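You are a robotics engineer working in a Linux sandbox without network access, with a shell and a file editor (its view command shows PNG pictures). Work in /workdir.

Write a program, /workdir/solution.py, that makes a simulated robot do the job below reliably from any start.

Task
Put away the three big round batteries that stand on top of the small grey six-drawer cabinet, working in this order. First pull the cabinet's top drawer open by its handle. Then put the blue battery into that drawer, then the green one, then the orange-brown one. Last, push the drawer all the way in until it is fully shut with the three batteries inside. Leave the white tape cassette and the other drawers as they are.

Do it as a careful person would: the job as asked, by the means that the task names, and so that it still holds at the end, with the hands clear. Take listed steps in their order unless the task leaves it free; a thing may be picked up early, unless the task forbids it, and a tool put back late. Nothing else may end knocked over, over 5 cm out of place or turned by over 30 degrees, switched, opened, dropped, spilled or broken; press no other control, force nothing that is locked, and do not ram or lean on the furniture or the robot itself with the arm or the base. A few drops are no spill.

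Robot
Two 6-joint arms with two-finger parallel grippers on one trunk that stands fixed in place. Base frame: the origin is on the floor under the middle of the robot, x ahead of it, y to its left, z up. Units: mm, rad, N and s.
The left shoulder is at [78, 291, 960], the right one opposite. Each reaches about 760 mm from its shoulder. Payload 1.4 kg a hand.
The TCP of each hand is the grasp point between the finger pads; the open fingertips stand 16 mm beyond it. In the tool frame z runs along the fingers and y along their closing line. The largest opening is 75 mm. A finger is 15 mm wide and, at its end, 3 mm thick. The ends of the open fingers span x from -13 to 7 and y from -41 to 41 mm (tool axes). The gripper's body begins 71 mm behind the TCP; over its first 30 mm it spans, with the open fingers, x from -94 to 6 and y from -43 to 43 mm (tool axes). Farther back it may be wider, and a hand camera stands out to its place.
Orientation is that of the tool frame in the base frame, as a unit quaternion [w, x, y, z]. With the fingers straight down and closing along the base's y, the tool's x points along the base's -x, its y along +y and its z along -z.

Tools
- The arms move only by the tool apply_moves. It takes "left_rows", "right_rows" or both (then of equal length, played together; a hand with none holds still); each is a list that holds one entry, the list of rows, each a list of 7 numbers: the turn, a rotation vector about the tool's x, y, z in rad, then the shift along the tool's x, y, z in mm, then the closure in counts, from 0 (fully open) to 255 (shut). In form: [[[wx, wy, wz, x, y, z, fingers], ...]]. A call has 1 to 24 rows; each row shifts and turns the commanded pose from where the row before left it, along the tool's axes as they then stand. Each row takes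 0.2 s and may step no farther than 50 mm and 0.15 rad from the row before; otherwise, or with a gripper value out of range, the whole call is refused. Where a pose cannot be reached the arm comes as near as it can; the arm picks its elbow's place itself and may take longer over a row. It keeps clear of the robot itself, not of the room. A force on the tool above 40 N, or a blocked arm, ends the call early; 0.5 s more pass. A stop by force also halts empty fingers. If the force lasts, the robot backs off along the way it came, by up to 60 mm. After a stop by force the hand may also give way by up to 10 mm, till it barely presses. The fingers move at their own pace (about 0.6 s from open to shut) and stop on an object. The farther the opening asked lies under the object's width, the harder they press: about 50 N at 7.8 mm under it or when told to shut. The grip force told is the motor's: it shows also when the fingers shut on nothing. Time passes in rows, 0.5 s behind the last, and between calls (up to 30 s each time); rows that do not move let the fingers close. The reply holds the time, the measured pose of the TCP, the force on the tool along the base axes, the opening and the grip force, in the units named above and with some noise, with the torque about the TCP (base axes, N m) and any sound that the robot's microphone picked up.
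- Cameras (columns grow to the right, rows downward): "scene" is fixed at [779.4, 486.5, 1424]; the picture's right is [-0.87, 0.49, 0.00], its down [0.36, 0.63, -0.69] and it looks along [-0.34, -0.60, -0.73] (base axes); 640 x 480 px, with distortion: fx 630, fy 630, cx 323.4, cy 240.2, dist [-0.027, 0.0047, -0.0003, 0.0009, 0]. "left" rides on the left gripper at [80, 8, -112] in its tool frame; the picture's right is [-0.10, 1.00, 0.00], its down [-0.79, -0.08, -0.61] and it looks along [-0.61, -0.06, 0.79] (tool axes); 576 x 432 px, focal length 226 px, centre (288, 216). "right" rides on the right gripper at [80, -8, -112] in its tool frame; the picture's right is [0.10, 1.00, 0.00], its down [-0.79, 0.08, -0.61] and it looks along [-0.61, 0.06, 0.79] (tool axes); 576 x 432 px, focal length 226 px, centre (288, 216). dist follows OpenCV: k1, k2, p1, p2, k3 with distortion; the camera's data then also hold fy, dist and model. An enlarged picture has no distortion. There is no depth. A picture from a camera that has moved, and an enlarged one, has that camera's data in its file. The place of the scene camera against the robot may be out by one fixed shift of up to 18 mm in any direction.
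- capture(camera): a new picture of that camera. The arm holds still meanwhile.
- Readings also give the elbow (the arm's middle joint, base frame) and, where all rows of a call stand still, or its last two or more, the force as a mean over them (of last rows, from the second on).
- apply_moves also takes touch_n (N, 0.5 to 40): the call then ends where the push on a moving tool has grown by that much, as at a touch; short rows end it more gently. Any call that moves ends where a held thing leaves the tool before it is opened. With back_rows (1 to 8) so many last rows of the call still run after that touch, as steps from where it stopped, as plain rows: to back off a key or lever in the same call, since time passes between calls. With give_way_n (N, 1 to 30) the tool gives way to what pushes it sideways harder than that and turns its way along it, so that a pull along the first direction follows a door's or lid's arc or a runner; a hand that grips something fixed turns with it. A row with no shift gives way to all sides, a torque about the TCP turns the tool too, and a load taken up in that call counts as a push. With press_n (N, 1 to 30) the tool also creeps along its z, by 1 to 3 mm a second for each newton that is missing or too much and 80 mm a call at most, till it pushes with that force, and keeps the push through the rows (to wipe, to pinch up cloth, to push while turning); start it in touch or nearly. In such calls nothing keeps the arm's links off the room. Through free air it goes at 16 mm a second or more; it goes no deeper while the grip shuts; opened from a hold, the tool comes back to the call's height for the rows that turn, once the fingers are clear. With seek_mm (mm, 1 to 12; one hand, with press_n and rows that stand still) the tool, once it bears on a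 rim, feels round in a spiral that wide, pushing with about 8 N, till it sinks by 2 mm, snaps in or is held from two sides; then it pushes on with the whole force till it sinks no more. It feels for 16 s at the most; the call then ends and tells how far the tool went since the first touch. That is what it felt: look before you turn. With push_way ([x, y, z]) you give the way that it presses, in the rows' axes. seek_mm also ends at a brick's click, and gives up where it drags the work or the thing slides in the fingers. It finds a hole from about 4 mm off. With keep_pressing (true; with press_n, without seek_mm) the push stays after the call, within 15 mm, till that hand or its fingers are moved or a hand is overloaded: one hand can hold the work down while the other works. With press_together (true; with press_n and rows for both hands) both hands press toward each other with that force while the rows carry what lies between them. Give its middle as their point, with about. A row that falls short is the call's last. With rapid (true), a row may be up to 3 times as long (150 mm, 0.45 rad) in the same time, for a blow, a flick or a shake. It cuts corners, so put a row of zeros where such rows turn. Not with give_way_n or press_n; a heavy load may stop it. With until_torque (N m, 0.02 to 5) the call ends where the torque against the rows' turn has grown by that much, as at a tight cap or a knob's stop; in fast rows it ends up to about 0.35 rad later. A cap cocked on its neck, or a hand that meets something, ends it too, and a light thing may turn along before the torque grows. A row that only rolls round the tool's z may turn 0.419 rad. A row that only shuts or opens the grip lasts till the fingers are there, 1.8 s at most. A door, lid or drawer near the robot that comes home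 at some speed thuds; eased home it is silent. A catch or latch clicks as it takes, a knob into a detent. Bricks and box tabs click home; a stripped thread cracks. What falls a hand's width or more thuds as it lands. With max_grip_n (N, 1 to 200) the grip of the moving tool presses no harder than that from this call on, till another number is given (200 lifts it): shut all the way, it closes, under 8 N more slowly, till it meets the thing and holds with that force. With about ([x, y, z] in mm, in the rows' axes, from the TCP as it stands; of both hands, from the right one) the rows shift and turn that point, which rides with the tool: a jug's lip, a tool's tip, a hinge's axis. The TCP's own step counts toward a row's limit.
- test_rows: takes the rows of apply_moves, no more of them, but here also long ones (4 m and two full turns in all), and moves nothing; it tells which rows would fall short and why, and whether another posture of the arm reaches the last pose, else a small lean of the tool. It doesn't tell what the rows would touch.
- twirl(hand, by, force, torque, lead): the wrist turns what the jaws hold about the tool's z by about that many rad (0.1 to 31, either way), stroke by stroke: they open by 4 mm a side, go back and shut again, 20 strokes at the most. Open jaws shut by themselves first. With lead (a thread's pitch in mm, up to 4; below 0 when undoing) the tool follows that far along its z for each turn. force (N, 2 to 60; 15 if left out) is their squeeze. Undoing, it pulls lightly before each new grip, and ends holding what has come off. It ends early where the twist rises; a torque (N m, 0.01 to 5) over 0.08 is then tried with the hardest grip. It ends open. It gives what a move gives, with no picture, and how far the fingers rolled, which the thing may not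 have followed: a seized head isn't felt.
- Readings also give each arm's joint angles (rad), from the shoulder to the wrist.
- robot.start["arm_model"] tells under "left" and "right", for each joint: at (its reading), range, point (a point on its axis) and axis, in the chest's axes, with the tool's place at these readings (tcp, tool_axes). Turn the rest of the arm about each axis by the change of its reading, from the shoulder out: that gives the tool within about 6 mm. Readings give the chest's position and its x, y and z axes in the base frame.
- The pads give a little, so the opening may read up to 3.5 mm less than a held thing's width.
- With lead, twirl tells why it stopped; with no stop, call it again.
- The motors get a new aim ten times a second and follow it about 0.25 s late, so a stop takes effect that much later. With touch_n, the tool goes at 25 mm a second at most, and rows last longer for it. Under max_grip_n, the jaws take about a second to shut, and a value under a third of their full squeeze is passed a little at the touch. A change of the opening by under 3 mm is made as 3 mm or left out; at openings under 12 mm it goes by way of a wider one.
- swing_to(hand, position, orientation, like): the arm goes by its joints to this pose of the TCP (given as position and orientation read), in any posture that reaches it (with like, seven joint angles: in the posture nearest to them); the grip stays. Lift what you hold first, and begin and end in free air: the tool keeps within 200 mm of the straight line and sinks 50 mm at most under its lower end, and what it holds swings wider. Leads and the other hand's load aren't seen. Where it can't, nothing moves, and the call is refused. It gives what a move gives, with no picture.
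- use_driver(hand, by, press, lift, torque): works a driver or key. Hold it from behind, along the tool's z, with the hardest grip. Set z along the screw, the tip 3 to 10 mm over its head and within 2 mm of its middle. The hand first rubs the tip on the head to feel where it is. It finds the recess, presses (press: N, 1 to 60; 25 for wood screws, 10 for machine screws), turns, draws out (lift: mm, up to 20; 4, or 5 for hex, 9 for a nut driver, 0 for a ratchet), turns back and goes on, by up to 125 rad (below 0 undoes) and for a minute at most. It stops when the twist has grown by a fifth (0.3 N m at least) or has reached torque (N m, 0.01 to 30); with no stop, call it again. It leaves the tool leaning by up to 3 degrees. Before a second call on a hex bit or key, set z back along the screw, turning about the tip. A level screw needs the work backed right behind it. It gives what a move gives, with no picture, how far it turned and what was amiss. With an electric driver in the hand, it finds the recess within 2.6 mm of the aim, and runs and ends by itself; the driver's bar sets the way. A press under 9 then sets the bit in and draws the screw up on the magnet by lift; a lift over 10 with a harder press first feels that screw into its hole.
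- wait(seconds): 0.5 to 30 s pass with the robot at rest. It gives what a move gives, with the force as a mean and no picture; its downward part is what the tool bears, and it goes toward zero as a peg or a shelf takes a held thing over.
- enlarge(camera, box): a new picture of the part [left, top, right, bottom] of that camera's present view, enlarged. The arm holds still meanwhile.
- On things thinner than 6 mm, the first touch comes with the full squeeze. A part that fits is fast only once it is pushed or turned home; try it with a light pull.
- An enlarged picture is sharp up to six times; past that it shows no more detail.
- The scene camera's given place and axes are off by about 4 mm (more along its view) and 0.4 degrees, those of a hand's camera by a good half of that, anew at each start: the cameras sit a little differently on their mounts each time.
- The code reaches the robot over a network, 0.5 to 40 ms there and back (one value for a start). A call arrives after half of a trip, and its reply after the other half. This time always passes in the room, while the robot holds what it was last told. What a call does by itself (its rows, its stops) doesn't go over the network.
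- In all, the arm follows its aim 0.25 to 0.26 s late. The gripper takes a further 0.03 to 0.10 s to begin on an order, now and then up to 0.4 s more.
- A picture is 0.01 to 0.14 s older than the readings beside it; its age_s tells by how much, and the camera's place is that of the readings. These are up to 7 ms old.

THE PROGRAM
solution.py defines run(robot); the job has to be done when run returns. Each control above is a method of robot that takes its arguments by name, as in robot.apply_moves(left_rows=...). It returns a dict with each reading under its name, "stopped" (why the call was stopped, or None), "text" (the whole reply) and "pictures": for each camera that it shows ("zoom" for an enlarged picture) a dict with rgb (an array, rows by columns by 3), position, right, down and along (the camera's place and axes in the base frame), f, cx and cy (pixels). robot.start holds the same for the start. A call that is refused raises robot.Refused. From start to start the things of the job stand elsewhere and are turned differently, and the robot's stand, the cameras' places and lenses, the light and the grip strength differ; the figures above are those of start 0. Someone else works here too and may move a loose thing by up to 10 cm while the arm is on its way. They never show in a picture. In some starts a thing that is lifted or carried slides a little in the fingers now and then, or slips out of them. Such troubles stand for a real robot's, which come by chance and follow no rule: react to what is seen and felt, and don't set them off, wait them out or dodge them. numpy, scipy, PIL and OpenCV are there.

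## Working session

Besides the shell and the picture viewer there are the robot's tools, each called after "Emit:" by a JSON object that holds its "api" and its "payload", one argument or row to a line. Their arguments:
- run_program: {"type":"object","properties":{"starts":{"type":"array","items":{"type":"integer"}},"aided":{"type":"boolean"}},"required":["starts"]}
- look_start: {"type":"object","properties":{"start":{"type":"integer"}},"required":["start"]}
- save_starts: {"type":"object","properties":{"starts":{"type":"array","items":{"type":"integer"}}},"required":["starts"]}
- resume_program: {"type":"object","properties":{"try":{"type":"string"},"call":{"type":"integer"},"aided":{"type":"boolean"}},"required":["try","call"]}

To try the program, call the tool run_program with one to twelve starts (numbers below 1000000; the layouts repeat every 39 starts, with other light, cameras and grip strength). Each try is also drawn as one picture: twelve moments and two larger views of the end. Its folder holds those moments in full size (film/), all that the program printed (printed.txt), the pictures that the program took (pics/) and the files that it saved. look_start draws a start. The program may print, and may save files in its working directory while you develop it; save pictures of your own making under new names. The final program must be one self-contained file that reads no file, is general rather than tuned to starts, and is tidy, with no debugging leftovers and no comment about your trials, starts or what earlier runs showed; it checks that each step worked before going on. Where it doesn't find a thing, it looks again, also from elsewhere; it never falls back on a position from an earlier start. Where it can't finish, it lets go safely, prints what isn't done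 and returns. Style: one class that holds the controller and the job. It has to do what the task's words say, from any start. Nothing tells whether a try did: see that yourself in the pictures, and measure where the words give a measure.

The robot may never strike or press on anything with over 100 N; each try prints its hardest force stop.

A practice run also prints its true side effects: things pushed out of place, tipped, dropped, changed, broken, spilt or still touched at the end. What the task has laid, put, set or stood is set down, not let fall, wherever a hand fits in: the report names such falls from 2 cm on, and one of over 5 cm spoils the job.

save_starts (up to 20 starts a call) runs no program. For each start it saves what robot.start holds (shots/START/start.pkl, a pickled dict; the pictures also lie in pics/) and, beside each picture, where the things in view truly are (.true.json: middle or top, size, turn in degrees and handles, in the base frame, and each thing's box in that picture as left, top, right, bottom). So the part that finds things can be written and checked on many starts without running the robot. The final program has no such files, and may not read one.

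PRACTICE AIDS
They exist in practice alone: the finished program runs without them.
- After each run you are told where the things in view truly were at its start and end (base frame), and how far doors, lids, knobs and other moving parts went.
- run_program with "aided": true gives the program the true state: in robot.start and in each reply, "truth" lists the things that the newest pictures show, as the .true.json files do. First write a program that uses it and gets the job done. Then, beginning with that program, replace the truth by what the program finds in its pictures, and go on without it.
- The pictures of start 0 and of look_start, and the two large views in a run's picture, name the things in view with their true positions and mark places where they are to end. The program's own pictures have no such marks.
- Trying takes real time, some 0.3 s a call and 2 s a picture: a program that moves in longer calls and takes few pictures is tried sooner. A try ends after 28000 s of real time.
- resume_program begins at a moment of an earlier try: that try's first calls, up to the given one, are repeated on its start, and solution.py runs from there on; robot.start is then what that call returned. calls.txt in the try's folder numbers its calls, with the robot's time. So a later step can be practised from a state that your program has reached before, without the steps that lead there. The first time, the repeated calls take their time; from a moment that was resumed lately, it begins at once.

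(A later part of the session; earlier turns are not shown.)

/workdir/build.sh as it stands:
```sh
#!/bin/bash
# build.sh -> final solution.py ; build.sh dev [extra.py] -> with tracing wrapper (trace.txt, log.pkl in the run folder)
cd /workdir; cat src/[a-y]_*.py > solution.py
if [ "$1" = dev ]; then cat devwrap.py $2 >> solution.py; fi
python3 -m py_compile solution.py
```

```bash
cd /workdir && sed -n 1,240p src/h_job.py
```

```text
    # -------------------------------------------------------------- the job

    def lookout(self, hand, heading, target):
        """A high pose, with the elbow not behind the shoulder, from which a hand's camera
        looks at a point; all in the base frame."""
        spot = self.shoulder[hand] + turn_about(Z, heading) @ [self.LOOKOUT_REACH, 0, -40]
        out = target - spot
        tilt = np.arctan2(np.hypot(*out[:2]) + 120, 50 - out[2]) - np.radians(16)
        twist = (np.arctan2(out[1], out[0]) - heading + np.pi) % (2 * np.pi) - np.pi
        return pose(spot, aim(heading + np.clip(twist, -0.9, 0.9), np.clip(tilt, 0.1, 0.6)))

    def travel(self, hand, goal):
        """Move high over everything, and nearer the cabinet where the robot is in its own way."""
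        here = self.true_pose(hand)
        ways = [[goal], *([nudged(halfway(here, goal), by * X), goal] for by in (60, 130)),
                *([nudged(here, by * X), nudged(goal, by * X), goal] for by in (60, 130))]
        self.move(hand, next((way for way in ways if self.can_pass(hand, way)), [goal]))

    def park(self, hand, x=120.0, aside=290.0):
        """Raise an empty hand and take it back to where it overlooks the cabinet from its own side."""
        for forward in (0, 60, 140):
            height = self.true_pose(hand)[2, 3] - TOP
            if height < 115:
                self.shift(hand, [forward, 0, 145 - height], 30)
        self.opening[hand] = FULL_OPENING
        across = (aside if hand == "left" else -aside) - self.shoulder_at(hand)[1]
        heading = self.state[2] + np.arcsin(np.clip(across / self.LOOKOUT_REACH, -0.75, 0.75))
        goal = self.true_pose(hand, self.lookout(hand, heading, carry(self.cabinet(), [x, 0, TOP])))
        if not is_near(goal, self.true_pose(hand), 25, 0.08):
            self.travel(hand, goal)

    def find_cabinet(self):
        """Find the cabinet, and with it the errors of the cameras and the hands. Returns whether it was found."""
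        near = batteries_spot([make_view(self.robot.start["pictures"][name], name) for name in ("scene", *HANDS)])
        for swing, bearing in ((0, 0), (0.25, 0.6), (-0.25, -0.6), (0, 0)):
            target = turn_about(Z, bearing) @ [680, 0, TOP] if near is None else near
            for hand in HANDS:
                self.opening[hand] = FULL_OPENING
                out = target - self.shoulder[hand]
                self.play(hand, [self.lookout(hand, np.arctan2(out[1], out[0]) + swing, target)], 45)
            self.state, self.covariance = np.zeros(len(self.SIGMAS)), np.diag(self.SIGMAS ** 2)
            views = [self.picture(name, None if near is None else near, 800) for name in ("scene", *HANDS)]
            near = batteries_spot(views)
            if near is not None and self.agree_on_cabinet(views, near):
                return True
        return False

    def agree_on_cabinet(self, views, near):
        """Take the guess of the cabinet's place that the pictures bear out best; two must show it clearly."""
        best = (0, None, None)
        for view in views:
            for camera in cabinet_guesses(view, near, 0.007 if view["name"] == "scene" else 0.05)[:2]:
                axes = view["camera"][:3, :3] @ camera[:3, :3].T
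                heading = np.arctan2(axes[1, 0], axes[0, 0])
                self.state, self.covariance = np.zeros(len(self.SIGMAS)), np.diag(self.SIGMAS ** 2)
                self.state[:3] = *(view["camera"][:3, 3] - turn_about(Z, heading) @ camera[:3, 3])[:2], heading
                supports = [self.calibrate(view, camera)]
                if supports[0]:
                    supports += [self.calibrate(other) for other in views if other is not view]
                if sum(support > 60 for support in supports) >= 2 and sum(supports) > best[0]:
                    best = sum(supports), self.state, self.covariance
            if best[0] > 270:
                break
        if best[0]:
            _, self.state, self.covariance = best
        return bool(best[0])

    def take_handle(self, hand, roll, lean):
        """Shut the fingers on the handle's bar. Returns whether they have it."""
        grip = self.handle_pose(self.slide, roll, lean)
        above, clear, before = self.handle_approach(grip)
        self.opening[hand] = 40.0 if self.slide < 60 else 32.0
        self.travel(hand, above)
        self.look(hand)
        self.move(hand, [clear, before], 30)
        self.look(hand)
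        for goal in (nudged(grip, -30 * grip[:3, 2]), grip):
            self.shift(hand, (goal - self.true_pose(hand))[:3, 3], 12)
            miss = self.settle(hand, goal, 3.0, 3)
        if miss < 11 and abs(self.grip(hand, 0) - BAR) < 4:
            return True
        self.leave_handle(hand)
        return False

    def slide_in_hand(self, hand):
        tool = self.true_pose(hand)
        return -HANDLE_OUT - carry(tool, 2 * Z)[0]

    def leave_handle(self, hand):
        """Stop pulling or pushing, let go, and draw the fingers out upward."""
        lead = difference(self.command[hand], self.read_pose(hand))
        self.play(hand, [nudged(self.command[hand], -0.7 * lead[:3], -0.7 * lead[3:])])
        self.grip(hand, 36.0 if self.slide_in_hand(hand) < 60 else 30.0)
        above, clear, before = self.handle_approach(self.true_pose(hand))
        for corner, step in ((before, 14), (nudged(clear, 5 * Z), 20), (above, 30)):
            self.shift(hand, corner[:3, 3] - self.true_pose(hand)[:3, 3], step)

    def survey(self, x=120.0, aside=290.0):
        """Look at the cabinet with both hands out of the way. Returns the pictures."""
        for hand in HANDS:
            self.park(hand, x, aside)
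        return self.look_round()

    def unlatch(self, hand):
        """Pull harder step by step, steering the force along the runners. Returns whether the catch has let go."""
        step = np.array([-28.0, 0, -7])
        for _ in range(14):
            if self.slide_in_hand(hand) > self.CATCH_RANGE or self.shift(hand, step, 3):
                break
            force = self.reading[hand + "_ft_force"] @ self.cabinet()[:3, :3]
            step = np.r_[-9, np.clip(0.45 * force[1:], -7, 7)]
        return self.slide_in_hand(hand) > self.CATCH_RANGE

    def open_drawer(self):
        """Pull the drawer out as far as an arm can. Returns whether it is seen to be open wide enough."""
        self.note_things(self.survey())
        slides = np.r_[self.slide, np.arange(self.WIDE_OPEN + 10, max(self.slide, 85), -10)[::-1]]
        plan = self.plan_handle(slides)
        if plan is None or plan[3] < 3:
            return self.slide > self.OPEN_ENOUGH
        hand, roll, lean, count = plan
        wanted, felt = slides[count - 2], None
        if self.take_handle(hand, roll, lean):
            if self.unlatch(hand):
                slides = np.linspace(min(self.slide_in_hand(hand) + 35, wanted), wanted, 20)
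                self.play(hand, self.as_read(hand, np.array([self.handle_pose(s, roll, lean) for s in slides])), 13)
            self.slide = max(self.slide_in_hand(hand), 0)
            felt = self.slide if abs(self.width(hand) - BAR) < 4 and self.slide > self.CATCH_RANGE else None
            self.leave_handle(hand)
        seen = self.measure_slide(self.survey(-self.slide / 3))
        self.slide = felt if felt is not None and abs((seen or 0) - felt) > 10 else seen or 0.0
        return self.slide > max(wanted - 45, self.OPEN_ENOUGH)

    def is_stowed(self, name):
        """Look for a battery, again from other places if it isn't seen, and tell whether it is in the drawer.
        One that left the hand over the drawer may have rolled out of sight under the cabinet's top."""
        for x, aside in ((120, 290), (-self.slide / 2, 290), (120, 200), (0, 200)):
            views = self.survey(x, aside)
            self.slide = self.measure_slide(views) or self.slide
            if name in self.note_things(views):
                return in_drawer(self.cells[name])
        if name in self.cells and -self.slide < self.cells[name][0, 3] < 0 and abs(self.cells[name][1, 3]) < INNER_Y:
            return True
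        raise InterruptedError(f"the {name} battery is nowhere to be seen")

    def close_look(self, hand, name, doubt=5.0):
        """Correct the hand's place by how its camera sees a battery. Returns whether that is about where it was."""
        cell = self.cells[name]
        view = self.picture(hand, cell[:3, 3], 110 + 6 * doubt)
        camera, blobs = self.camera_of(view), colour_blobs(view, COLOURS[name], self.grey[hand])[:3]
        view = self.hide_others(view, camera, name, blobs, np.linalg.norm((cell - camera)[:3, 3]) - CELL_RADIUS)
        freedoms = np.diag([doubt] * 3 + [0, 0, 0.3])[[0, 1, 2] if is_standing(cell) else [0, 1, 2, 5]]
        for blob in blobs:
            fit = fit_cell(view, camera, blob, cell, freedoms, self.slide)
            error = cell[:3, 3] - fit[:3, 3]
            if overlap(view, camera, blob, fit, self.slide) > 0.8 and np.linalg.norm(error) < 3.2 * doubt:
                self.sighted[hand] = self.sighted[hand] + self.cabinet()[:3, :3] @ error
                self.cells[name] = nudged(fit, error)
                return True
        return False

    def hover(self, plan, replan):
        """Bring the hand over a battery and look again. Returns the plan as it then stands, None if it is void."""
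        hand, name = plan.hand, plan.name
        for _ in range(3):
            hover = self.hover_over(hand, plan.tool)
            self.opening[hand] = plan.opening
            self.travel(hand, nudged(hover, max(min(self.true_pose(hand)[2, 3], TOP + 160) - hover[2, 3], 0) * Z))
            self.move(hand, [hover])
            views = [self.look(hand), self.look("scene", np.array([DEPTH / 2, 0, TOP]), 600)]
            self.grey[hand], expected = grey_of(views[0], self.camera_of(views[0])), self.cells[name]
            if name not in self.note_things(views) or self.is_news(name, expected, 25):
                return None
            seen = self.close_look(hand, name)
            plan = replan()
            if plan is None:
                return None
            if seen and is_near(self.hover_over(hand, plan.tool), self.true_pose(hand), 35, 0.25):
                return plan
        return None

    def shut_on(self, hand, name, firm):
        """Shut the fingers on a battery, lightly if only their ends reach it, and note the hold if they have it."""
        held = as_held(self.true_pose(hand), self.cells[name])
        wanted = held_width(held)
        if not firm:
            self.grip(hand, wanted + 12)
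        width = self.grip(hand, 0) if firm else self.grip(hand, wanted - 6, self.LIGHT_GRIP)
        if abs(width - wanted) < 4.5 and self.reading[hand + "_finger_force"] > self.LIGHT_GRIP / 3:
            self.hold = SimpleNamespace(hand=hand, name=name, cell=held, firm=firm, upright=None)
        else:
            self.grip(hand, min(wanted + 25, FULL_OPENING))

    def lower_by_sight(self, plan, margin, outward):
        """With the arm kept stretched, bring the wrist down to its height by the shoulder and then
        the fingers down round a battery by the wrist. Returns whether they got there."""
        hand, grasp, sighted = plan.hand, plan.tool, self.sighted[plan.hand]
        wrist, across = -TCP_FROM_WRIST - WRIST_LINK * Z, unit(np.cross(Z, grasp[:3, 2]))
        before, blind, braced = np.inf, 0, False
        for attempt in range(18):
            self.reading = self.robot.wait(seconds=0.5)
            self.sighted[hand] = sighted
            blind = 0 if self.close_look(hand, plan.name, 10) else blind + 1
            if blind > 1:
                break
            if blind:
                continue
            miss = self.true_pose(hand) - grasp
            aside, height = -miss[:3, 3] @ across, miss[2, 3] if braced else carry(miss, wrist)[2] + 3
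            drop = min(0.8 * height + 3 * np.sign(height) * (abs(height - before) < 0.7), 14)
            if not braced and height > 2.5:
                self.shift(hand, aside * across - drop * Z + 15 * outward, 4, margin)
            elif not braced:
                self.take_up_play(hand, margin)
                braced = True
            elif not -5 < height < 1.5:
                self.swing(hand, WRIST, aside, -drop, margin)
            elif abs(aside) > 1.5 + 0.15 * attempt:
                self.swing(hand, WRIST, aside, 0, margin)
            else:
                return True
            before = height
        return False

    def draw_nearer(self, outward):
        """Slide a lightly held battery over the top toward the shoulder, as far as the way is free, and let go."""
        hand, name = self.hold.hand, self.hold.name
        balls = np.concatenate([gripper_balls(hand, FULL_OPENING), cell_balls(self.hold.cell)])
        steps = np.arange(8, 49, 4)[:, None] * (0.15 * Z - outward)
        free = clearance(nudged(self.true_pose(hand), steps), balls, [], self.cylinders(name)) > 6
        if not self.shift(hand, steps[max(np.cumprod(free).sum() - 1, 0)], 3):
            self.swing(hand, WRIST, 0, -max(self.height_held(), 0), self.STEADY_MARGIN)
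        self.cells[name], self.hold = self.true_pose(hand) @ self.hold.cell, None
        self.grip(hand, 2 * CELL_RADIUS + 25)

    def pinch(self, plan, margin, outward):
        """Take the battery between the fingers' ends, or draw it nearer if they don't get round it far enough."""
        bite = plan.bite + difference(self.true_pose(plan.hand), plan.tool)[:3] @ outward
        self.shut_on(plan.hand, plan.name, min(plan.bite, bite - 1.5) > self.FIRM_BITE)
        if self.hold and not self.hold.firm:
```

```bash
cd /workdir && sed -n 241,460p src/h_job.py
```

```text
            self.draw_nearer(outward)

    def sweep(self, plan, margin, _):
        """Swing the arm at an even height, and then back from the battery that it has pushed."""
        count = int(abs(plan.length) // 25) + 1
        for _ in range(count):
            self.swing(plan.hand, WRIST, plan.length / count, (plan.tool - self.true_pose(plan.hand))[2, 3], margin)
        self.swing(plan.hand, WRIST, -30 * np.sign(plan.length), 0, margin)

    def reach_out(self, plan, action):
        """Act on a battery at the end of the arm's reach, where the readings are poor, and rise again."""
        hand, goal, sighted = plan.hand, plan.tool, self.sighted[plan.hand]
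        outward, margin = unit((goal[:3, 3] - self.shoulder_at(hand)) * [1, 1, 0]), self.stretch_limit(hand, goal)[1]
        above = nudged(goal, 32 * Z - 10 * outward, 0.04 * np.cross(outward, Z))
        self.move(hand, [self.hover_over(hand, goal), above], 15)
        self.shift(hand, 60 * outward, margin=margin)
        if self.lower_by_sight(plan, margin, outward):
            action(plan, margin, outward)
        self.take_up_play(hand, margin)
        self.shift(hand, 30 * Z - 10 * outward, 6)
        self.sighted[hand] = sighted

    def pick(self, first):
        """Try to take a battery; a miss is noted, so that the next plan differs."""
        hand, name, far = first.hand, first.name, first.far
        plan = self.hover(first, lambda: self.plan_borrow(far, name, [hand]) if far else self.plan_pick(name, [hand]))
        if plan is not None:
            self.opening[hand] = plan.opening
            if self.room(hand, plan.tool)[1] < self.LEAST_SLACK:
                self.reach_out(plan, self.pinch)
            else:
                self.move(hand, [self.hover_over(hand, plan.tool), nudged(plan.tool, 6 * Z)], 15)
                if self.close_look(hand, name) or not is_standing(self.cells[name]):
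                    self.settle(hand, plan.tool)
                    self.shut_on(hand, name, True)
        if not self.hold:
            self.misses.append(plan or first)
        elif name in self.stowed:
            self.stowed.remove(name)

    def bring_nearer(self, far):
        """Sweep a far battery toward the arms with the side of the one that is held."""
        hold, hand = self.hold, self.hold.hand

        def replan():
            return self.plan_sweep(hand, far, hold.name, hold.cell) if self.still_held() else None

        self.lift(CELL_LENGTH + 30)
        hold.upright, plan = self.true_pose(hand), replan()
        if plan and (plan := self.hover(plan, replan)):
            self.reach_out(plan, self.sweep)

    def still_held(self):
        """Whether the battery is still in the fingers; notes how it sits in them now."""
        hold, hand = self.hold, self.hold.hand
        if self.width(hand) < 2 * CELL_RADIUS - 8.5:
            self.cells[hold.name], self.hold = self.true_pose(hand) @ hold.cell, None
            return False
        view, camera = self.picture(hand, carry(self.true_pose(hand), hold.cell[:3, 3]), 150), self.mount[hand]
        expected = project(view, camera, band_points(hold.cell, camera[:3, 3], rings=9))
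        freedoms = np.diag([6, 1.5, 6, 0, 0.15, 0])[[0, 1, 2, 4]]
        for blob in colour_blobs(view, COLOURS[hold.name], self.grey[hand], expected)[:1]:
            fit = fit_cell(view, camera, blob, hold.cell, freedoms, None)
            if overlap(view, camera, blob, fit, None) > (0.8 if is_near(fit, hold.cell, 20, 0.3) else 0.9):
                hold.cell = fit
        return True

    def height_held(self):
        """How far the held battery is above the cabinet's top."""
        return carry(self.true_pose(self.hold.hand), cell_balls(self.hold.cell)[:, :3])[:, 2].min() - TOP

    def lift(self, height):
        """Raise the held battery to about that height over the cabinet's top."""
        for _ in range(3):
            if self.height_held() < height - 8:
                self.shift(self.hold.hand, (height + 8 - self.height_held()) * Z, 7)

    def plan_carry(self, levels):
        """Corners of a way to set the held battery down and its pose there, or None."""
        hand, name, held = self.hold.hand, self.hold.name, self.hold.cell
        tool = self.true_pose(hand)
        balls = np.concatenate([gripper_balls(hand, self.width(hand)), cell_balls(held)])
        start = nudged(tool, -self.height_held() * Z)
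        for level in levels:
            plans = self.place_plans(hand, name, tool, held, level)
            for _, goal, cell in plans[:8]:
                way = self.route(hand, start, goal, balls, name)
                if way and self.can_pass(hand, [*way, way[-2]]):
                    return way, cell
        return None

    def set_down(self, cell):
        """Lower the held battery onto the place of `cell` till it bears, and let go."""
        hand, goal = self.hold.hand, cell @ inverse(self.hold.cell)
        above = nudged(goal, (self.true_pose(hand) - goal)[2, 3] * Z)
        self.move(hand, [above], 20)
        self.settle(hand, above, 3.0, 2)
        self.shift(hand, (goal - self.true_pose(hand))[:3, 3] + 10 * Z, 15)
        if not self.still_held():
            return
        goal = cell @ inverse(self.hold.cell)
        if self.settle(hand, nudged(goal, 10 * Z), 3.0, 3) > 14:
            raise InterruptedError("the way down is blocked")
        drop = self.true_pose(hand)[2, 3] - goal[2, 3] - 1
        for by in (drop, 4, 4, 4, 4, 4):
            before = self.true_pose(hand)[2, 3]
            self.shift(hand, -by * Z, 4)
            after = self.true_pose(hand)[2, 3]
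            if by != drop and before - after < by / 2 and after < goal[2, 3] + 5:
                break
        self.grip(hand, self.release_opening(self.hold.cell))
        self.moved.append(self.hold.name)
        self.cells[self.hold.name], self.hold = cell, None

    def put(self, levels):
        """Carry the held battery to the first of these levels that it can be set down on with this grip."""
        hold, planned_for, cell = self.hold, None, self.cells[self.hold.name]
        self.lift(self.RISES[0] if hold.upright is None else CELL_LENGTH + 30)
        if hold.upright is not None:
            self.travel(hold.hand, hold.upright)
            hold.upright = None
        for _ in range(4):
            if not self.still_held():
                return
            if planned_for is not None and is_near(hold.cell, planned_for, 5, 0.08):
                break
            plan = self.plan_carry(levels)
            if plan is None:
                break
            (way, cell), planned_for = plan, hold.cell
            self.move(hold.hand, way[:-1], 20)
            self.look(hold.hand)
        self.set_down(cell)

    def stow(self, last):
        """Bring the next battery a step nearer to its place. Returns whether all up to `last` are seen to be in."""
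        if self.hold:
            self.put((TOP,))
        name = next(name for name in COLOURS if name not in self.stowed)
        if self.is_stowed(name):
            self.stowed.append(name)
            return name == last
        if self.slide < self.OPEN_ENOUGH:
            self.open_drawer()
            return False
        plan, levels = self.next_pick(name)
        self.pick(plan)
        if self.hold and plan.far:
            self.bring_nearer(plan.far)
        if self.hold:
            self.put(levels)
        return False

    def shut_drawer(self):
        """Push the drawer home. Returns whether it was felt to stop there and is seen to be shut."""
        for hand in HANDS:
            self.park(hand)
        plan, home = self.plan_handle(np.linspace(self.slide, -10, 12)), False
        if plan is not None and self.take_handle(*plan[:3]):
            hand, roll, lean, _ = plan
            slides = np.r_[np.arange(self.slide, 30, -11), np.arange(min(self.slide, 30), -7, -4)]
            self.play(hand, self.as_read(hand, np.array([self.handle_pose(s, roll, lean) for s in slides])))
            for _ in range(9):
                before = self.slide_in_hand(hand)
                stopped = self.shift(hand, 6 * X, 3)
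                self.slide = max(self.slide_in_hand(hand), 0)
                home = self.slide < 3 and (bool(stopped) or before - self.slide_in_hand(hand) < 2)
                if home or stopped:
                    break
            self.leave_handle(hand)
        seen = self.measure_slide(self.survey())
        self.slide = seen or min(self.slide, PANEL)
        return home and seen is None

    def withdraw(self):
        """Lower what is held till it bears, let go, and take the hands clear."""
        if self.hold:
            hand = self.hold.hand
            for _ in range(20):
                if self.shift(hand, -10 * Z, 5) or difference(self.read_pose(hand), self.command[hand])[2] > 12:
                    break
            self.grip(hand, self.width(hand) + 15)
        for hand in HANDS:
            with contextlib.suppress(InterruptedError, self.robot.Refused):
                self.park(hand)

    def persist(self, attempt, tries):
        """Repeat an attempt till it tells that its step is done, or meets one trouble thrice. Returns whether it is."""
        self.misses, self.moved, troubles = [], [], collections.Counter()
        for _ in range(tries):
            try:
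                if attempt():
                    return True
            except (InterruptedError, self.robot.Refused) as trouble:
                print(f"An attempt was broken off: {trouble}.")
                troubles[str(trouble)] += 1
                if max(troubles.values()) == 3:
                    break
        return False

    def run(self):
        if not self.find_cabinet():
            print("The cabinet was not found. Nothing is done.")
            return
        steps = [("open the top drawer", self.open_drawer, 5),
                 *((f"put the {name} battery in", functools.partial(self.stow, name), 14) for name in COLOURS),
                 ("shut the drawer", self.shut_drawer, 4)]
        for index, (step, attempt, tries) in enumerate(steps):
            if not self.persist(attempt, tries):
                self.withdraw()
                print(f"Not done: {'; '.join(step[0] for step in steps[index:])}.")
                return
            print(f"Done: {step}.")


def run(robot):
    BatteryJob(robot).run()
```

```bash
cd /workdir && ./build.sh && python3 - <<'E'
import ast,re,collections
s=open('solution.py').read()
print('lines',len(s.splitlines()),'long',[i+1 for i,l in enumerate(s.splitlines()) if len(l)>120])
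t=ast.parse(s)
words=collections.Counter(re.findall(r'[A-Za-z_]\w*',s))
defs=set()
for n in ast.walk(t):
    if isinstance(n,(ast.FunctionDef,ast.ClassDef)): defs.add(n.name)
    if isinstance(n,ast.Name) and isinstance(n.ctx,ast.Store): defs.add(n.id)
    if isinstance(n,ast.alias): defs.add(n.asname or n.name)
    if isinstance(n,ast.Attribute) and isinstance(n.ctx,ast.Store): defs.add(n.attr)
    if isinstance(n,ast.keyword) and n.arg: pass
print('once',[d for d in defs if words[d]==1])
# unused locals / args
for f in ast.walk(t):
    if isinstance(f,ast.FunctionDef):
        st={n.id for n in ast.walk(f) if isinstance(n,ast.Name) and isinstance(n.ctx,ast.Store)}|{a.arg for a in f.args.args}
        ld={n.id for n in ast.walk(f) if isinstance(n,ast.Name) and isinstance(n.ctx,ast.Load)}
        u=st-ld-{'_','self'}
        if u: print(f.name,u)
print([l for l in s.splitlines() if re.search(r'open\(|pickle|truth|trace|debug|TODO',l)])
print([l for l in s.splitlines() if 'print(' in l])
E
python3 -m pyflakes solution.py 2>&1 | head; md5sum solution.py; tail -5 solution.py
```

```text
lines 1761 long []
once ['__init__']
pinch {'margin'}
[]
['                print(f"An attempt was broken off: {trouble}.")', '            print("The cabinet was not found. Nothing is done.")', '                print(f"Not done: {\'; \'.join(step[0] for step in steps[index:])}.")', '            print(f"Done: {step}.")']
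python3.13: No module named pyflakes
a85e71621ac008f18f6eb94b3cccdd52  solution.py
            print(f"Done: {step}.")


def run(robot):
    BatteryJob(robot).run()
```

```bash
cd /workdir && sed -i 's/def pinch(self, plan, margin, outward):/def pinch(self, plan, _, outward):/' src/h_job.py && cp src/* ckpt/10/ && ./build.sh && grep -n "def pinch" -A7 solution.py && md5sum solution.py && grep -c devwrap solution.py
```

```text
1540:    def pinch(self, plan, _, outward):
1541-        """Take the battery between the fingers' ends, or draw it nearer if they don't get round it far enough."""
1542-        bite = plan.bite + difference(self.true_pose(plan.hand), plan.tool)[:3] @ outward
1543-        self.shut_on(plan.hand, plan.name, min(plan.bite, bite - 1.5) > self.FIRM_BITE)
1544-        if self.hold and not self.hold.firm:
1545-            self.draw_nearer(outward)
1546-
1547-    def sweep(self, plan, margin, _):
87e139e5d1ed665f60dce2489bbfc122  solution.py
0
```

Emit:
{"api": "run_program", "payload": {
  "starts": [300,301,302,303,304,305,306,307,308,309,310,311]
}}

```text
start 300: the program ran to its end; ended at 246 s after 207 calls; force stops 0; side effects: none; picture: runs/062_start300/film.png
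truly, at the start (base frame, mm): top manuals cabinet drawer middle [648.0, -70.0, 537.0], slid to 0.0 (shut 0.0, open 315.0); d cell middle [601.0, -124.0, 650.0], turned -123.0 degrees; d cell middle [746.0, -110.0, 650.0], turned -141.0 degrees; d cell middle [558.0, 1.0, 650.0], turned 83.0 degrees; dehumidifier power button middle [562.0, -515.0, 920.0], slid to -0.0 (shut 0.0, open 4.0); furnace service switch middle [425.0, 498.0, 780.0], turned to 50.0 degrees (shut 0.0, open 50.0)
truly, at the end (base frame, mm): top manuals cabinet drawer middle [648.0, -70.0, 537.0], slid to 0.0 (shut 0.0, open 315.0); d cell middle [667.0, -106.0, 545.0], turned -94.0 degrees; d cell middle [632.0, -23.0, 545.0], turned 74.0 degrees; dehumidifier power button middle [562.0, -515.0, 920.0], slid to -0.0 (shut 0.0, open 4.0); furnace service switch middle [425.0, 498.0, 780.0], turned to 50.0 degrees (shut 0.0, open 50.0); humidity dial middle [555.0, -720.0, 912.0], turned to 70.0 degrees (shut 0.0, open 140.0); furnace burner door middle [248.0, 543.0, 1160.0], turned to 0.0 degrees (shut 0.0, open 100.0)
truly, parts that move: top manuals cabinet drawer slides from 0 (shut) to 315 (open) mm: 0 at the start, 0 to 212.5 on the way, 0 at the end; dehumidifier power button slides from 0 (shut) to 4 (open) mm: -0 at the start, -0 to -0 on the way, -0 at the end; furnace service switch turns from 0 (shut) to 50 (open) degrees: 50 at the start, 50 to 50 on the way, 50 at the end; furnace burner door turns from 0 (shut) to 100 (open) degrees: 0 at the start, 0 to 0 on the way, 0 at the end; humidity dial turns from 0 (shut) to 140 (open) degrees: 70 at the start, 70 to 70 on the way, 70 at the end; second manuals cabinet drawer slides from 0 (shut) to 315 (open) mm: 0 at the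 start, 0 to 0 on the way, 0 at the end; third manuals cabinet drawer slides from 0 (shut) to 315 (open) mm: 0 at the start, 0 to 0 on the way, 0 at the end; fourth manuals cabinet drawer slides from 0 (shut) to 315 (open) mm: 0 at the start, 0 to 0 on the way, 0 at the end
Done: open the top drawer.
Done: put the blue battery in.
Done: put the green battery in.
Done: put the orange-brown battery in.
Done: shut the drawer.

start 301: the program ran to its end; ended at 219 s after 181 calls; force stops 0; side effects: none; picture: runs/062_start301/film.png
truly, at the start (base frame, mm): top manuals cabinet drawer middle [648.0, -70.0, 537.0], slid to 0.0 (shut 0.0, open 315.0); d cell middle [575.0, -186.0, 650.0], turned -60.0 degrees; d cell middle [604.0, -21.0, 650.0], turned -75.0 degrees; d cell middle [595.0, 51.0, 650.0], turned -92.0 degrees; dehumidifier power button middle [562.0, -515.0, 920.0], slid to -0.0 (shut 0.0, open 4.0)
truly, at the end (base frame, mm): top manuals cabinet drawer middle [648.0, -70.0, 537.0], slid to 0.0 (shut 0.0, open 315.0); d cell middle [682.0, -124.0, 545.0], turned -30.0 degrees; d cell middle [659.0, -48.0, 545.0], turned -43.0 degrees; d cell middle [627.0, -118.0, 545.0], turned -81.0 degrees; dehumidifier power button middle [562.0, -515.0, 920.0], slid to -0.0 (shut 0.0, open 4.0); furnace service switch middle [425.0, 498.0, 780.0], turned to 50.0 degrees (shut 0.0, open 50.0); humidity dial middle [555.0, -720.0, 912.0], turned to 70.0 degrees (shut 0.0, open 140.0); furnace burner door middle [248.0, 543.0, 1160.0], turned to 0.0 degrees (shut 0.0, open 100.0)
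truly, parts that move: top manuals cabinet drawer slides from 0 (shut) to 315 (open) mm: 0 at the start, 0 to 228.7 on the way, 0 at the end; dehumidifier power button slides from 0 (shut) to 4 (open) mm: -0 at the start, -0 to -0 on the way, -0 at the end; furnace burner door turns from 0 (shut) to 100 (open) degrees: 0 at the start, 0 to 0 on the way, 0 at the end; second manuals cabinet drawer slides from 0 (shut) to 315 (open) mm: 0 at the start, 0 to 0 on the way, 0 at the end; third manuals cabinet drawer slides from 0 (shut) to 315 (open) mm: 0 at the start, 0 to 0 on the way, 0 at the end; fourth manuals cabinet drawer slides from 0 (shut) to 315 (open) mm: 0 at the start, 0 to 0 on the way, 0 at the end; fifth manuals cabinet drawer slides from 0 (shut) to 315 (open) mm: 0 at the start, 0 to 0 on the way, 0 at the end; furnace service switch turns from 0 (shut) to 50 (open) degrees: 50 at the start, 50 to 50 on the way, 50 at the end
Done: open the top drawer.
Done: put the blue battery in.
Done: put the green battery in.
Done: put the orange-brown battery in.
Done: shut the drawer.

start 302: the program ran to its end; ended at 296 s after 246 calls; force stops 0; side effects: none; picture: runs/062_start302/film.png
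truly, at the start (base frame, mm): top manuals cabinet drawer middle [598.0, -120.0, 537.0], slid to 0.0 (shut 0.0, open 315.0); d cell middle [623.0, -240.0, 650.0], turned 51.0 degrees; d cell middle [737.0, -90.0, 650.0], turned 114.0 degrees; d cell middle [675.0, -41.0, 650.0], turned -24.0 degrees; dehumidifier cord middle [781.0, -400.0, 684.0]
truly, at the end (base frame, mm): top manuals cabinet drawer middle [598.0, -120.0, 537.0], slid to 0.0 (shut 0.0, open 315.0); d cell middle [588.0, -159.0, 545.0], turned 14.0 degrees; d cell middle [588.0, -73.0, 545.0], turned 66.0 degrees; d cell middle [542.0, -163.0, 545.0], turned -111.0 degrees; dehumidifier power button middle [512.0, -565.0, 920.0], slid to -0.0 (shut 0.0, open 4.0); furnace service switch middle [375.0, 448.0, 780.0], turned to 50.0 degrees (shut 0.0, open 50.0); humidity dial middle [505.0, -770.0, 912.0], turned to 70.0 degrees (shut 0.0, open 140.0); furnace burner door middle [198.0, 493.0, 1160.0], turned to 0.0 degrees (shut 0.0, open 100.0)
truly, parts that move: top manuals cabinet drawer slides from 0 (shut) to 315 (open) mm: 0 at the start, 0 to 169.4 on the way, 0 at the end; furnace burner door turns from 0 (shut) to 100 (open) degrees: 0 at the start, 0 to 0 on the way, 0 at the end; humidity dial turns from 0 (shut) to 140 (open) degrees: 70 at the start, 70 to 70 on the way, 70 at the end; second manuals cabinet drawer slides from 0 (shut) to 315 (open) mm: 0 at the start, 0 to 0 on the way, 0 at the end; third manuals cabinet drawer slides from 0 (shut) to 315 (open) mm: 0 at the start, 0 to 0 on the way, 0 at the end; fourth manuals cabinet drawer slides from 0 (shut) to 315 (open) mm: 0 at the start, 0 to 0 on the way, 0 at the end; fifth manuals cabinet drawer slides from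 0 (shut) to 315 (open) mm: 0 at the start, 0 to 0 on the way, 0 at the end; dehumidifier power button slides from 0 (shut) to 4 (open) mm: -0 at the start, -0 to -0 on the way, -0 at the end
Done: open the top drawer.
Done: put the blue battery in.
Done: put the green battery in.
Done: put the orange-brown battery in.
Done: shut the drawer.

start 303: the program ran to its end; ended at 273 s after 222 calls; force stops 0; side effects: none; picture: runs/062_start303/film.png
truly, at the start (base frame, mm): top manuals cabinet drawer middle [698.0, -20.0, 537.0], slid to 0.0 (shut 0.0, open 315.0); d cell middle [728.0, -129.0, 650.0], turned -93.0 degrees; d cell middle [723.0, 90.0, 650.0], turned 9.0 degrees; d cell middle [719.0, 30.0, 650.0], turned 129.0 degrees
truly, at the end (base frame, mm): top manuals cabinet drawer middle [698.0, -20.0, 537.0], slid to 0.1 (shut 0.0, open 315.0); d cell middle [745.0, -66.0, 545.0], turned 113.0 degrees; humidity dial middle [605.0, -670.0, 912.0], turned to 70.0 degrees (shut 0.0, open 140.0); furnace burner door middle [298.0, 593.0, 1160.0], turned to 0.0 degrees (shut 0.0, open 100.0)
truly, parts that move: top manuals cabinet drawer slides from 0 (shut) to 315 (open) mm: 0 at the start, 0 to 246.9 on the way, 0.1 at the end; second manuals cabinet drawer slides from 0 (shut) to 315 (open) mm: 0 at the start, 0 to 0 on the way, 0 at the end; third manuals cabinet drawer slides from 0 (shut) to 315 (open) mm: 0 at the start, 0 to 0 on the way, 0 at the end; furnace burner door turns from 0 (shut) to 100 (open) degrees: 0 at the start, 0 to 0 on the way, 0 at the end; fourth manuals cabinet drawer slides from 0 (shut) to 315 (open) mm: 0 at the start, 0 to 0 on the way, 0 at the end; fifth manuals cabinet drawer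 slides from 0 (shut) to 315 (open) mm: 0 at the start, 0 to 0 on the way, 0 at the end; furnace service switch turns from 0 (shut) to 50 (open) degrees: 50 at the start, 50 to 50 on the way, 50 at the end; humidity dial turns from 0 (shut) to 140 (open) degrees: 70 at the start, 70 to 70 on the way, 70 at the end
Done: open the top drawer.
Done: put the blue battery in.
Done: put the green battery in.
Done: put the orange-brown battery in.
Done: shut the drawer.

start 304: the program ran to its end; ended at 286 s after 235 calls; force stops 0; side effects: none; picture: runs/062_start304/film.png
truly, at the start (base frame, mm): top manuals cabinet drawer middle [648.0, -70.0, 537.0], slid to 0.0 (shut 0.0, open 315.0); d cell middle [660.0, -56.0, 650.0], turned -107.0 degrees; d cell middle [705.0, -167.0, 650.0], turned 61.0 degrees; d cell middle [690.0, 26.0, 650.0], turned 102.0 degrees; dehumidifier power button middle [562.0, -515.0, 920.0], slid to -0.0 (shut 0.0, open 4.0)
truly, at the end (base frame, mm): top manuals cabinet drawer middle [648.0, -70.0, 537.0], slid to 0.0 (shut 0.0, open 315.0); d cell middle [690.0, -95.0, 545.0], turned -46.0 degrees; top manuals cabinet drawer inside top [721.0, -70.0, 516.0], turned -90.0 degrees; d cell middle [704.0, -8.0, 545.0], turned 104.0 degrees; d cell middle [650.0, -46.0, 545.0], turned 72.0 degrees; dehumidifier power button middle [562.0, -515.0, 920.0], slid to -0.0 (shut 0.0, open 4.0); humidity dial middle [555.0, -720.0, 912.0], turned to 70.0 degrees (shut 0.0, open 140.0); furnace burner door middle [248.0, 543.0, 1160.0], turned to 0.0 degrees (shut 0.0, open 100.0)
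truly, parts that move: top manuals cabinet drawer slides from 0 (shut) to 315 (open) mm: 0 at the start, 0 to 219.6 on the way, 0 at the end; dehumidifier power button slides from 0 (shut) to 4 (open) mm: -0 at the start, -0 to -0 on the way, -0 at the end; furnace burner door turns from 0 (shut) to 100 (open) degrees: 0 at the start, 0 to 0 on the way, 0 at the end; humidity dial turns from 0 (shut) to 140 (open) degrees: 70 at the start, 70 to 70 on the way, 70 at the end; second manuals cabinet drawer slides from 0 (shut) to 315 (open) mm: 0 at the start, 0 to 0 on the way, 0 at the end; third manuals cabinet drawer slides from 0 (shut) to 315 (open) mm: 0 at the start, 0 to 0 on the way, 0 at the end; fourth manuals cabinet drawer slides from 0 (shut) to 315 (open) mm: 0 at the start, 0 to 0 on the way, 0 at the end; fifth manuals cabinet drawer slides from 0 (shut) to 315 (open) mm: 0 at the start, 0 to 0 on the way, 0 at the end
Done: open the top drawer.
Done: put the blue battery in.
Done: put the green battery in.
Done: put the orange-brown battery in.
Done: shut the drawer.

start 305: the program ran to its end; ended at 230 s after 181 calls; force stops 0; side effects: none; picture: runs/062_start305/film.png
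truly, at the start (base frame, mm): top manuals cabinet drawer middle [698.0, -70.0, 537.0], slid to 0.0 (shut 0.0, open 315.0); d cell middle [604.0, -190.0, 650.0], turned 103.0 degrees; d cell middle [707.0, -190.0, 650.0], turned 41.0 degrees; d cell middle [605.0, -41.0, 650.0], turned -6.0 degrees; dehumidifier power button middle [612.0, -515.0, 920.0], slid to -0.0 (shut 0.0, open 4.0)
truly, at the end (base frame, mm): top manuals cabinet drawer middle [698.0, -70.0, 537.0], slid to 0.0 (shut 0.0, open 315.0); d cell middle [770.0, -108.0, 545.0], turned 58.0 degrees; d cell middle [761.0, -28.0, 545.0], turned 26.0 degrees; furnace burner door middle [298.0, 543.0, 1160.0], turned to 0.0 degrees (shut 0.0, open 100.0)
truly, parts that move: top manuals cabinet drawer slides from 0 (shut) to 315 (open) mm: 0 at the start, 0 to 244.6 on the way, 0 at the end; dehumidifier power button slides from 0 (shut) to 4 (open) mm: -0 at the start, -0 to -0 on the way, -0 at the end; furnace burner door turns from 0 (shut) to 100 (open) degrees: 0 at the start, 0 to 0 on the way, 0 at the end; second manuals cabinet drawer slides from 0 (shut) to 315 (open) mm: 0 at the start, 0 to 0 on the way, 0 at the end; third manuals cabinet drawer slides from 0 (shut) to 315 (open) mm: 0 at the start, 0 to 0 on the way, 0 at the end; fourth manuals cabinet drawer slides from 0 (shut) to 315 (open) mm: 0 at the start, 0 to 0 on the way, 0 at the end; fifth manuals cabinet drawer slides from 0 (shut) to 315 (open) mm: 0 at the start, 0 to 0 on the way, 0 at the end; furnace service switch turns from 0 (shut) to 50 (open) degrees: 50 at the start, 50 to 50 on the way, 50 at the end
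Done: open the top drawer.
Done: put the blue battery in.
Done: put the green battery in.
Done: put the orange-brown battery in.
Done: shut the drawer.

start 306: the program ran to its end; ended at 219 s after 185 calls; force stops 0; side effects: none; picture: runs/062_start306/film.png
truly, at the start (base frame, mm): top manuals cabinet drawer middle [648.0, -70.0, 537.0], slid to 0.0 (shut 0.0, open 315.0); d cell middle [611.0, -183.0, 650.0], turned 18.0 degrees; d cell middle [586.0, -71.0, 650.0], turned 148.0 degrees; d cell middle [677.0, 46.0, 650.0], turned 180.0 degrees; dehumidifier power button middle [562.0, -515.0, 920.0], slid to -0.0 (shut 0.0, open 4.0); furnace service switch middle [425.0, 498.0, 780.0], turned to 50.0 degrees (shut 0.0, open 50.0)
truly, at the end (base frame, mm): top manuals cabinet drawer middle [648.0, -70.0, 537.0], slid to 0.0 (shut 0.0, open 315.0); d cell middle [662.0, -25.0, 545.0], turned 52.0 degrees; d cell middle [663.0, -106.0, 545.0], turned -178.0 degrees; d cell middle [691.0, -61.0, 545.0], turned 150.0 degrees; dehumidifier power button middle [562.0, -515.0, 920.0], slid to -0.0 (shut 0.0, open 4.0); humidity dial middle [555.0, -720.0, 912.0], turned to 70.0 degrees (shut 0.0, open 140.0); furnace burner door middle [248.0, 543.0, 1160.0], turned to 0.0 degrees (shut 0.0, open 100.0)
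truly, parts that move: top manuals cabinet drawer slides from 0 (shut) to 315 (open) mm: 0 at the start, 0 to 212.2 on the way, 0 at the end; dehumidifier power button slides from 0 (shut) to 4 (open) mm: -0 at the start, -0 to -0 on the way, -0 at the end; furnace service switch turns from 0 (shut) to 50 (open) degrees: 50 at the start, 50 to 50 on the way, 50 at the end; furnace burner door turns from 0 (shut) to 100 (open) degrees: 0 at the start, 0 to 0 on the way, 0 at the end; humidity dial turns from 0 (shut) to 140 (open) degrees: 70 at the start, 70 to 70 on the way, 70 at the end; second manuals cabinet drawer slides from 0 (shut) to 315 (open) mm: 0 at the start, 0 to 0 on the way, 0 at the end; third manuals cabinet drawer slides from 0 (shut) to 315 (open) mm: 0 at the start, 0 to 0 on the way, 0 at the end; fourth manuals cabinet drawer slides from 0 (shut) to 315 (open) mm: 0 at the start, 0 to 0 on the way, 0 at the end
Done: open the top drawer.
Done: put the blue battery in.
Done: put the green battery in.
Done: put the orange-brown battery in.
Done: shut the drawer.

start 307: the program ran to its end; ended at 223 s after 177 calls; force stops 0; side effects: none; picture: runs/062_start307/film.png
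truly, at the start (base frame, mm): top manuals cabinet drawer middle [698.0, 30.0, 537.0], slid to 0.0 (shut 0.0, open 315.0); d cell middle [593.0, -30.0, 650.0], turned -90.0 degrees; d cell middle [683.0, -13.0, 650.0], turned 163.0 degrees; d cell middle [605.0, 152.0, 650.0], turned -28.0 degrees; furnace service switch middle [475.0, 598.0, 780.0], turned to 50.0 degrees (shut 0.0, open 50.0)
truly, at the end (base frame, mm): top manuals cabinet drawer middle [698.0, 30.0, 537.0], slid to 0.0 (shut 0.0, open 315.0); d cell middle [744.0, -22.0, 545.0], turned -37.0 degrees; d cell middle [761.0, 38.0, 545.0], turned 120.0 degrees; d cell middle [703.0, 84.0, 545.0], turned -54.0 degrees; dehumidifier power button middle [612.0, -415.0, 920.0], slid to -0.0 (shut 0.0, open 4.0); furnace burner door middle [298.0, 643.0, 1160.0], turned to 0.0 degrees (shut 0.0, open 100.0)
truly, parts that move: top manuals cabinet drawer slides from 0 (shut) to 315 (open) mm: 0 at the start, 0 to 242 on the way, 0 at the end; furnace service switch turns from 0 (shut) to 50 (open) degrees: 50 at the start, 50 to 50 on the way, 50 at the end; second manuals cabinet drawer slides from 0 (shut) to 315 (open) mm: 0 at the start, 0 to 0 on the way, 0 at the end; third manuals cabinet drawer slides from 0 (shut) to 315 (open) mm: 0 at the start, 0 to 0 on the way, 0 at the end; fourth manuals cabinet drawer slides from 0 (shut) to 315 (open) mm: 0 at the start, 0 to 0 on the way, 0 at the end; fifth manuals cabinet drawer slides from 0 (shut) to 315 (open) mm: 0 at the start, 0 to 0 on the way, 0 at the end; furnace burner door turns from 0 (shut) to 100 (open) degrees: 0 at the start, 0 to 0 on the way, 0 at the end; dehumidifier power button slides from 0 (shut) to 4 (open) mm: -0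 at the start, -0 to -0 on the way, -0 at the end
Done: open the top drawer.
Done: put the blue battery in.
Done: put the green battery in.
Done: put the orange-brown battery in.
Done: shut the drawer.

start 308: the program ran to its end; ended at 284 s after 235 calls; force stops 0; side effects: none; picture: runs/062_start308/film.png
truly, at the start (base frame, mm): top manuals cabinet drawer middle [698.0, 30.0, 537.0], slid to 0.0 (shut 0.0, open 315.0); d cell middle [709.0, 8.0, 650.0], turned -42.0 degrees; d cell middle [643.0, 154.0, 650.0], turned -1.0 degrees; d cell middle [628.0, -29.0, 650.0], turned 97.0 degrees; dehumidifier power button middle [612.0, -415.0, 920.0], slid to -0.0 (shut 0.0, open 4.0)
truly, at the end (base frame, mm): top manuals cabinet drawer middle [698.0, 30.0, 537.0], slid to 0.0 (shut 0.0, open 315.0); d cell middle [744.0, 4.0, 545.0], turned 17.0 degrees; d cell middle [743.0, 67.0, 545.0], turned -34.0 degrees; d cell middle [687.0, -25.0, 545.0], turned 152.0 degrees; furnace service switch middle [475.0, 598.0, 780.0], turned to 50.0 degrees (shut 0.0, open 50.0); furnace burner door middle [298.0, 643.0, 1160.0], turned to 0.0 degrees (shut 0.0, open 100.0)
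truly, parts that move: top manuals cabinet drawer slides from 0 (shut) to 315 (open) mm: 0 at the start, 0 to 242.3 on the way, 0 at the end; dehumidifier power button slides from 0 (shut) to 4 (open) mm: -0 at the start, -0 to -0 on the way, -0 at the end; second manuals cabinet drawer slides from 0 (shut) to 315 (open) mm: 0 at the start, 0 to 0 on the way, 0 at the end; third manuals cabinet drawer slides from 0 (shut) to 315 (open) mm: 0 at the start, 0 to 0 on the way, 0 at the end; humidity dial turns from 0 (shut) to 140 (open) degrees: 70 at the start, 70 to 70 on the way, 70 at the end; fourth manuals cabinet drawer slides from 0 (shut) to 315 (open) mm: 0 at the start, 0 to 0 on the way, 0 at the end; fifth manuals cabinet drawer slides from 0 (shut) to 315 (open) mm: 0 at the start, 0 to 0 on the way, 0 at the end; furnace service switch turns from 0 (shut) to 50 (open) degrees: 50 at the start, 50 to 50 on the way, 50 at the end
Done: open the top drawer.
Done: put the blue battery in.
Done: put the green battery in.
Done: put the orange-brown battery in.
Done: shut the drawer.

start 309: the program ran to its end; ended at 309 s after 255 calls; force stops 0; side effects: none; picture: runs/062_start309/film.png
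truly, at the start (base frame, mm): top manuals cabinet drawer middle [698.0, -20.0, 537.0], slid to 0.0 (shut 0.0, open 315.0); d cell middle [666.0, -110.0, 650.0], turned 92.0 degrees; d cell middle [729.0, 14.0, 650.0], turned 76.0 degrees; d cell middle [660.0, 63.0, 650.0], turned -31.0 degrees; dehumidifier power button middle [612.0, -465.0, 920.0], slid to -0.0 (shut 0.0, open 4.0)
truly, at the end (base frame, mm): top manuals cabinet drawer middle [698.0, -20.0, 537.0], slid to 0.0 (shut 0.0, open 315.0); d cell middle [770.0, 25.0, 545.0], turned 108.0 degrees; d cell middle [685.0, -3.0, 545.0], turned 3.0 degrees; d cell middle [730.0, -69.0, 545.0], turned -33.0 degrees; dehumidifier power button middle [612.0, -465.0, 920.0], slid to -0.0 (shut 0.0, open 4.0); humidity dial middle [605.0, -670.0, 912.0], turned to 70.0 degrees (shut 0.0, open 140.0); furnace burner door middle [298.0, 593.0, 1160.0], turned to 0.0 degrees (shut 0.0, open 100.0)
truly, parts that move: top manuals cabinet drawer slides from 0 (shut) to 315 (open) mm: 0 at the start, 0 to 239.5 on the way, 0 at the end; dehumidifier power button slides from 0 (shut) to 4 (open) mm: -0 at the start, -0 to -0 on the way, -0 at the end; furnace burner door turns from 0 (shut) to 100 (open) degrees: 0 at the start, 0 to 0 on the way, 0 at the end; second manuals cabinet drawer slides from 0 (shut) to 315 (open) mm: 0 at the start, 0 to 0 on the way, 0 at the end; third manuals cabinet drawer slides from 0 (shut) to 315 (open) mm: 0 at the start, 0 to 0 on the way, 0 at the end; fourth manuals cabinet drawer slides from 0 (shut) to 315 (open) mm: 0 at the start, 0 to 0 on the way, 0 at the end; fifth manuals cabinet drawer slides from 0 (shut) to 315 (open) mm: 0 at the start, 0 to 0 on the way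, 0 at the end; furnace service switch turns from 0 (shut) to 50 (open) degrees: 50 at the start, 50 to 50 on the way, 50 at the end
Done: open the top drawer.
Done: put the blue battery in.
Done: put the green battery in.
Done: put the orange-brown battery in.
Done: shut the drawer.

start 310: the program ran to its end; ended at 215 s after 181 calls; force stops 0; side effects: none; picture: runs/062_start310/film.png
truly, at the start (base frame, mm): top manuals cabinet drawer middle [648.0, -20.0, 537.0], slid to 0.0 (shut 0.0, open 315.0); d cell middle [685.0, -123.0, 650.0], turned -16.0 degrees; d cell middle [619.0, 31.0, 650.0], turned -130.0 degrees; d cell middle [565.0, -51.0, 650.0], turned -121.0 degrees; dehumidifier power button middle [562.0, -465.0, 920.0], slid to -0.0 (shut 0.0, open 4.0)
truly, at the end (base frame, mm): top manuals cabinet drawer middle [648.0, -20.0, 537.0], slid to 0.0 (shut 0.0, open 315.0); d cell middle [667.0, -56.0, 545.0], turned 57.0 degrees; d cell middle [667.0, 16.0, 545.0], turned -169.0 degrees; d cell middle [609.0, 10.0, 545.0], turned -160.0 degrees; furnace service switch middle [425.0, 548.0, 780.0], turned to 50.0 degrees (shut 0.0, open 50.0); furnace burner door middle [248.0, 593.0, 1160.0], turned to 0.0 degrees (shut 0.0, open 100.0)
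truly, parts that move: top manuals cabinet drawer slides from 0 (shut) to 315 (open) mm: 0 at the start, 0 to 215.7 on the way, 0 at the end; dehumidifier power button slides from 0 (shut) to 4 (open) mm: -0 at the start, -0 to -0 on the way, -0 at the end; second manuals cabinet drawer slides from 0 (shut) to 315 (open) mm: 0 at the start, 0 to 0 on the way, 0 at the end; third manuals cabinet drawer slides from 0 (shut) to 315 (open) mm: 0 at the start, 0 to 0 on the way, 0 at the end; fourth manuals cabinet drawer slides from 0 (shut) to 315 (open) mm: 0 at the start, 0 to 0 on the way, 0 at the end; fifth manuals cabinet drawer slides from 0 (shut) to 315 (open) mm: 0 at the start, 0 to 0 on the way, 0 at the end; furnace service switch turns from 0 (shut) to 50 (open) degrees: 50 at the start, 50 to 50 on the way, 50 at the end; furnace burner door turns from 0 (shut) to 100 (open) degrees: 0 at the start, 0 to 0 on the way, 0 at the end
Done: open the top drawer.
Done: put the blue battery in.
Done: put the green battery in.
Done: put the orange-brown battery in.
Done: shut the drawer.

start 311: the program ran to its end; ended at 272 s after 217 calls; force stops 0; side effects: none; picture: runs/062_start311/film.png
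truly, at the start (base frame, mm): top manuals cabinet drawer middle [698.0, 30.0, 537.0], slid to 0.0 (shut 0.0, open 315.0); d cell middle [643.0, -82.0, 650.0], turned -109.0 degrees; d cell middle [745.0, -75.0, 650.0], turned 70.0 degrees; d cell middle [614.0, 129.0, 650.0], turned -118.0 degrees; dehumidifier power button middle [612.0, -415.0, 920.0], slid to -0.0 (shut 0.0, open 4.0)
truly, at the end (base frame, mm): top manuals cabinet drawer middle [698.0, 30.0, 537.0], slid to 0.0 (shut 0.0, open 315.0); d cell middle [739.0, -12.0, 545.0], turned -76.0 degrees; d cell middle [769.0, 76.0, 545.0], turned 92.0 degrees; d cell middle [687.0, 67.0, 545.0], turned -152.0 degrees; dehumidifier power button middle [612.0, -415.0, 920.0], slid to -0.0 (shut 0.0, open 4.0); furnace service switch middle [475.0, 598.0, 780.0], turned to 50.0 degrees (shut 0.0, open 50.0); furnace burner door middle [298.0, 643.0, 1160.0], turned to 0.0 degrees (shut 0.0, open 100.0)
truly, parts that move: top manuals cabinet drawer slides from 0 (shut) to 315 (open) mm: 0 at the start, 0 to 236.4 on the way, 0 at the end; dehumidifier power button slides from 0 (shut) to 4 (open) mm: -0 at the start, -0 to -0 on the way, -0 at the end; furnace burner door turns from 0 (shut) to 100 (open) degrees: 0 at the start, 0 to 0 on the way, 0 at the end; second manuals cabinet drawer slides from 0 (shut) to 315 (open) mm: 0 at the start, 0 to 0 on the way, 0 at the end; third manuals cabinet drawer slides from 0 (shut) to 315 (open) mm: 0 at the start, 0 to 0 on the way, 0 at the end; humidity dial turns from 0 (shut) to 140 (open) degrees: 70 at the start, 70 to 70 on the way, 70 at the end; fourth manuals cabinet drawer slides from 0 (shut) to 315 (open) mm: 0 at the start, 0 to 0 on the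 way, 0 at the end; fifth manuals cabinet drawer slides from 0 (shut) to 315 (open) mm: 0 at the start, 0 to 0 on the way, 0 at the end
Done: open the top drawer.
Done: put the blue battery in.
Done: put the green battery in.
Done: put the orange-brown battery in.
Done: shut the drawer.
```

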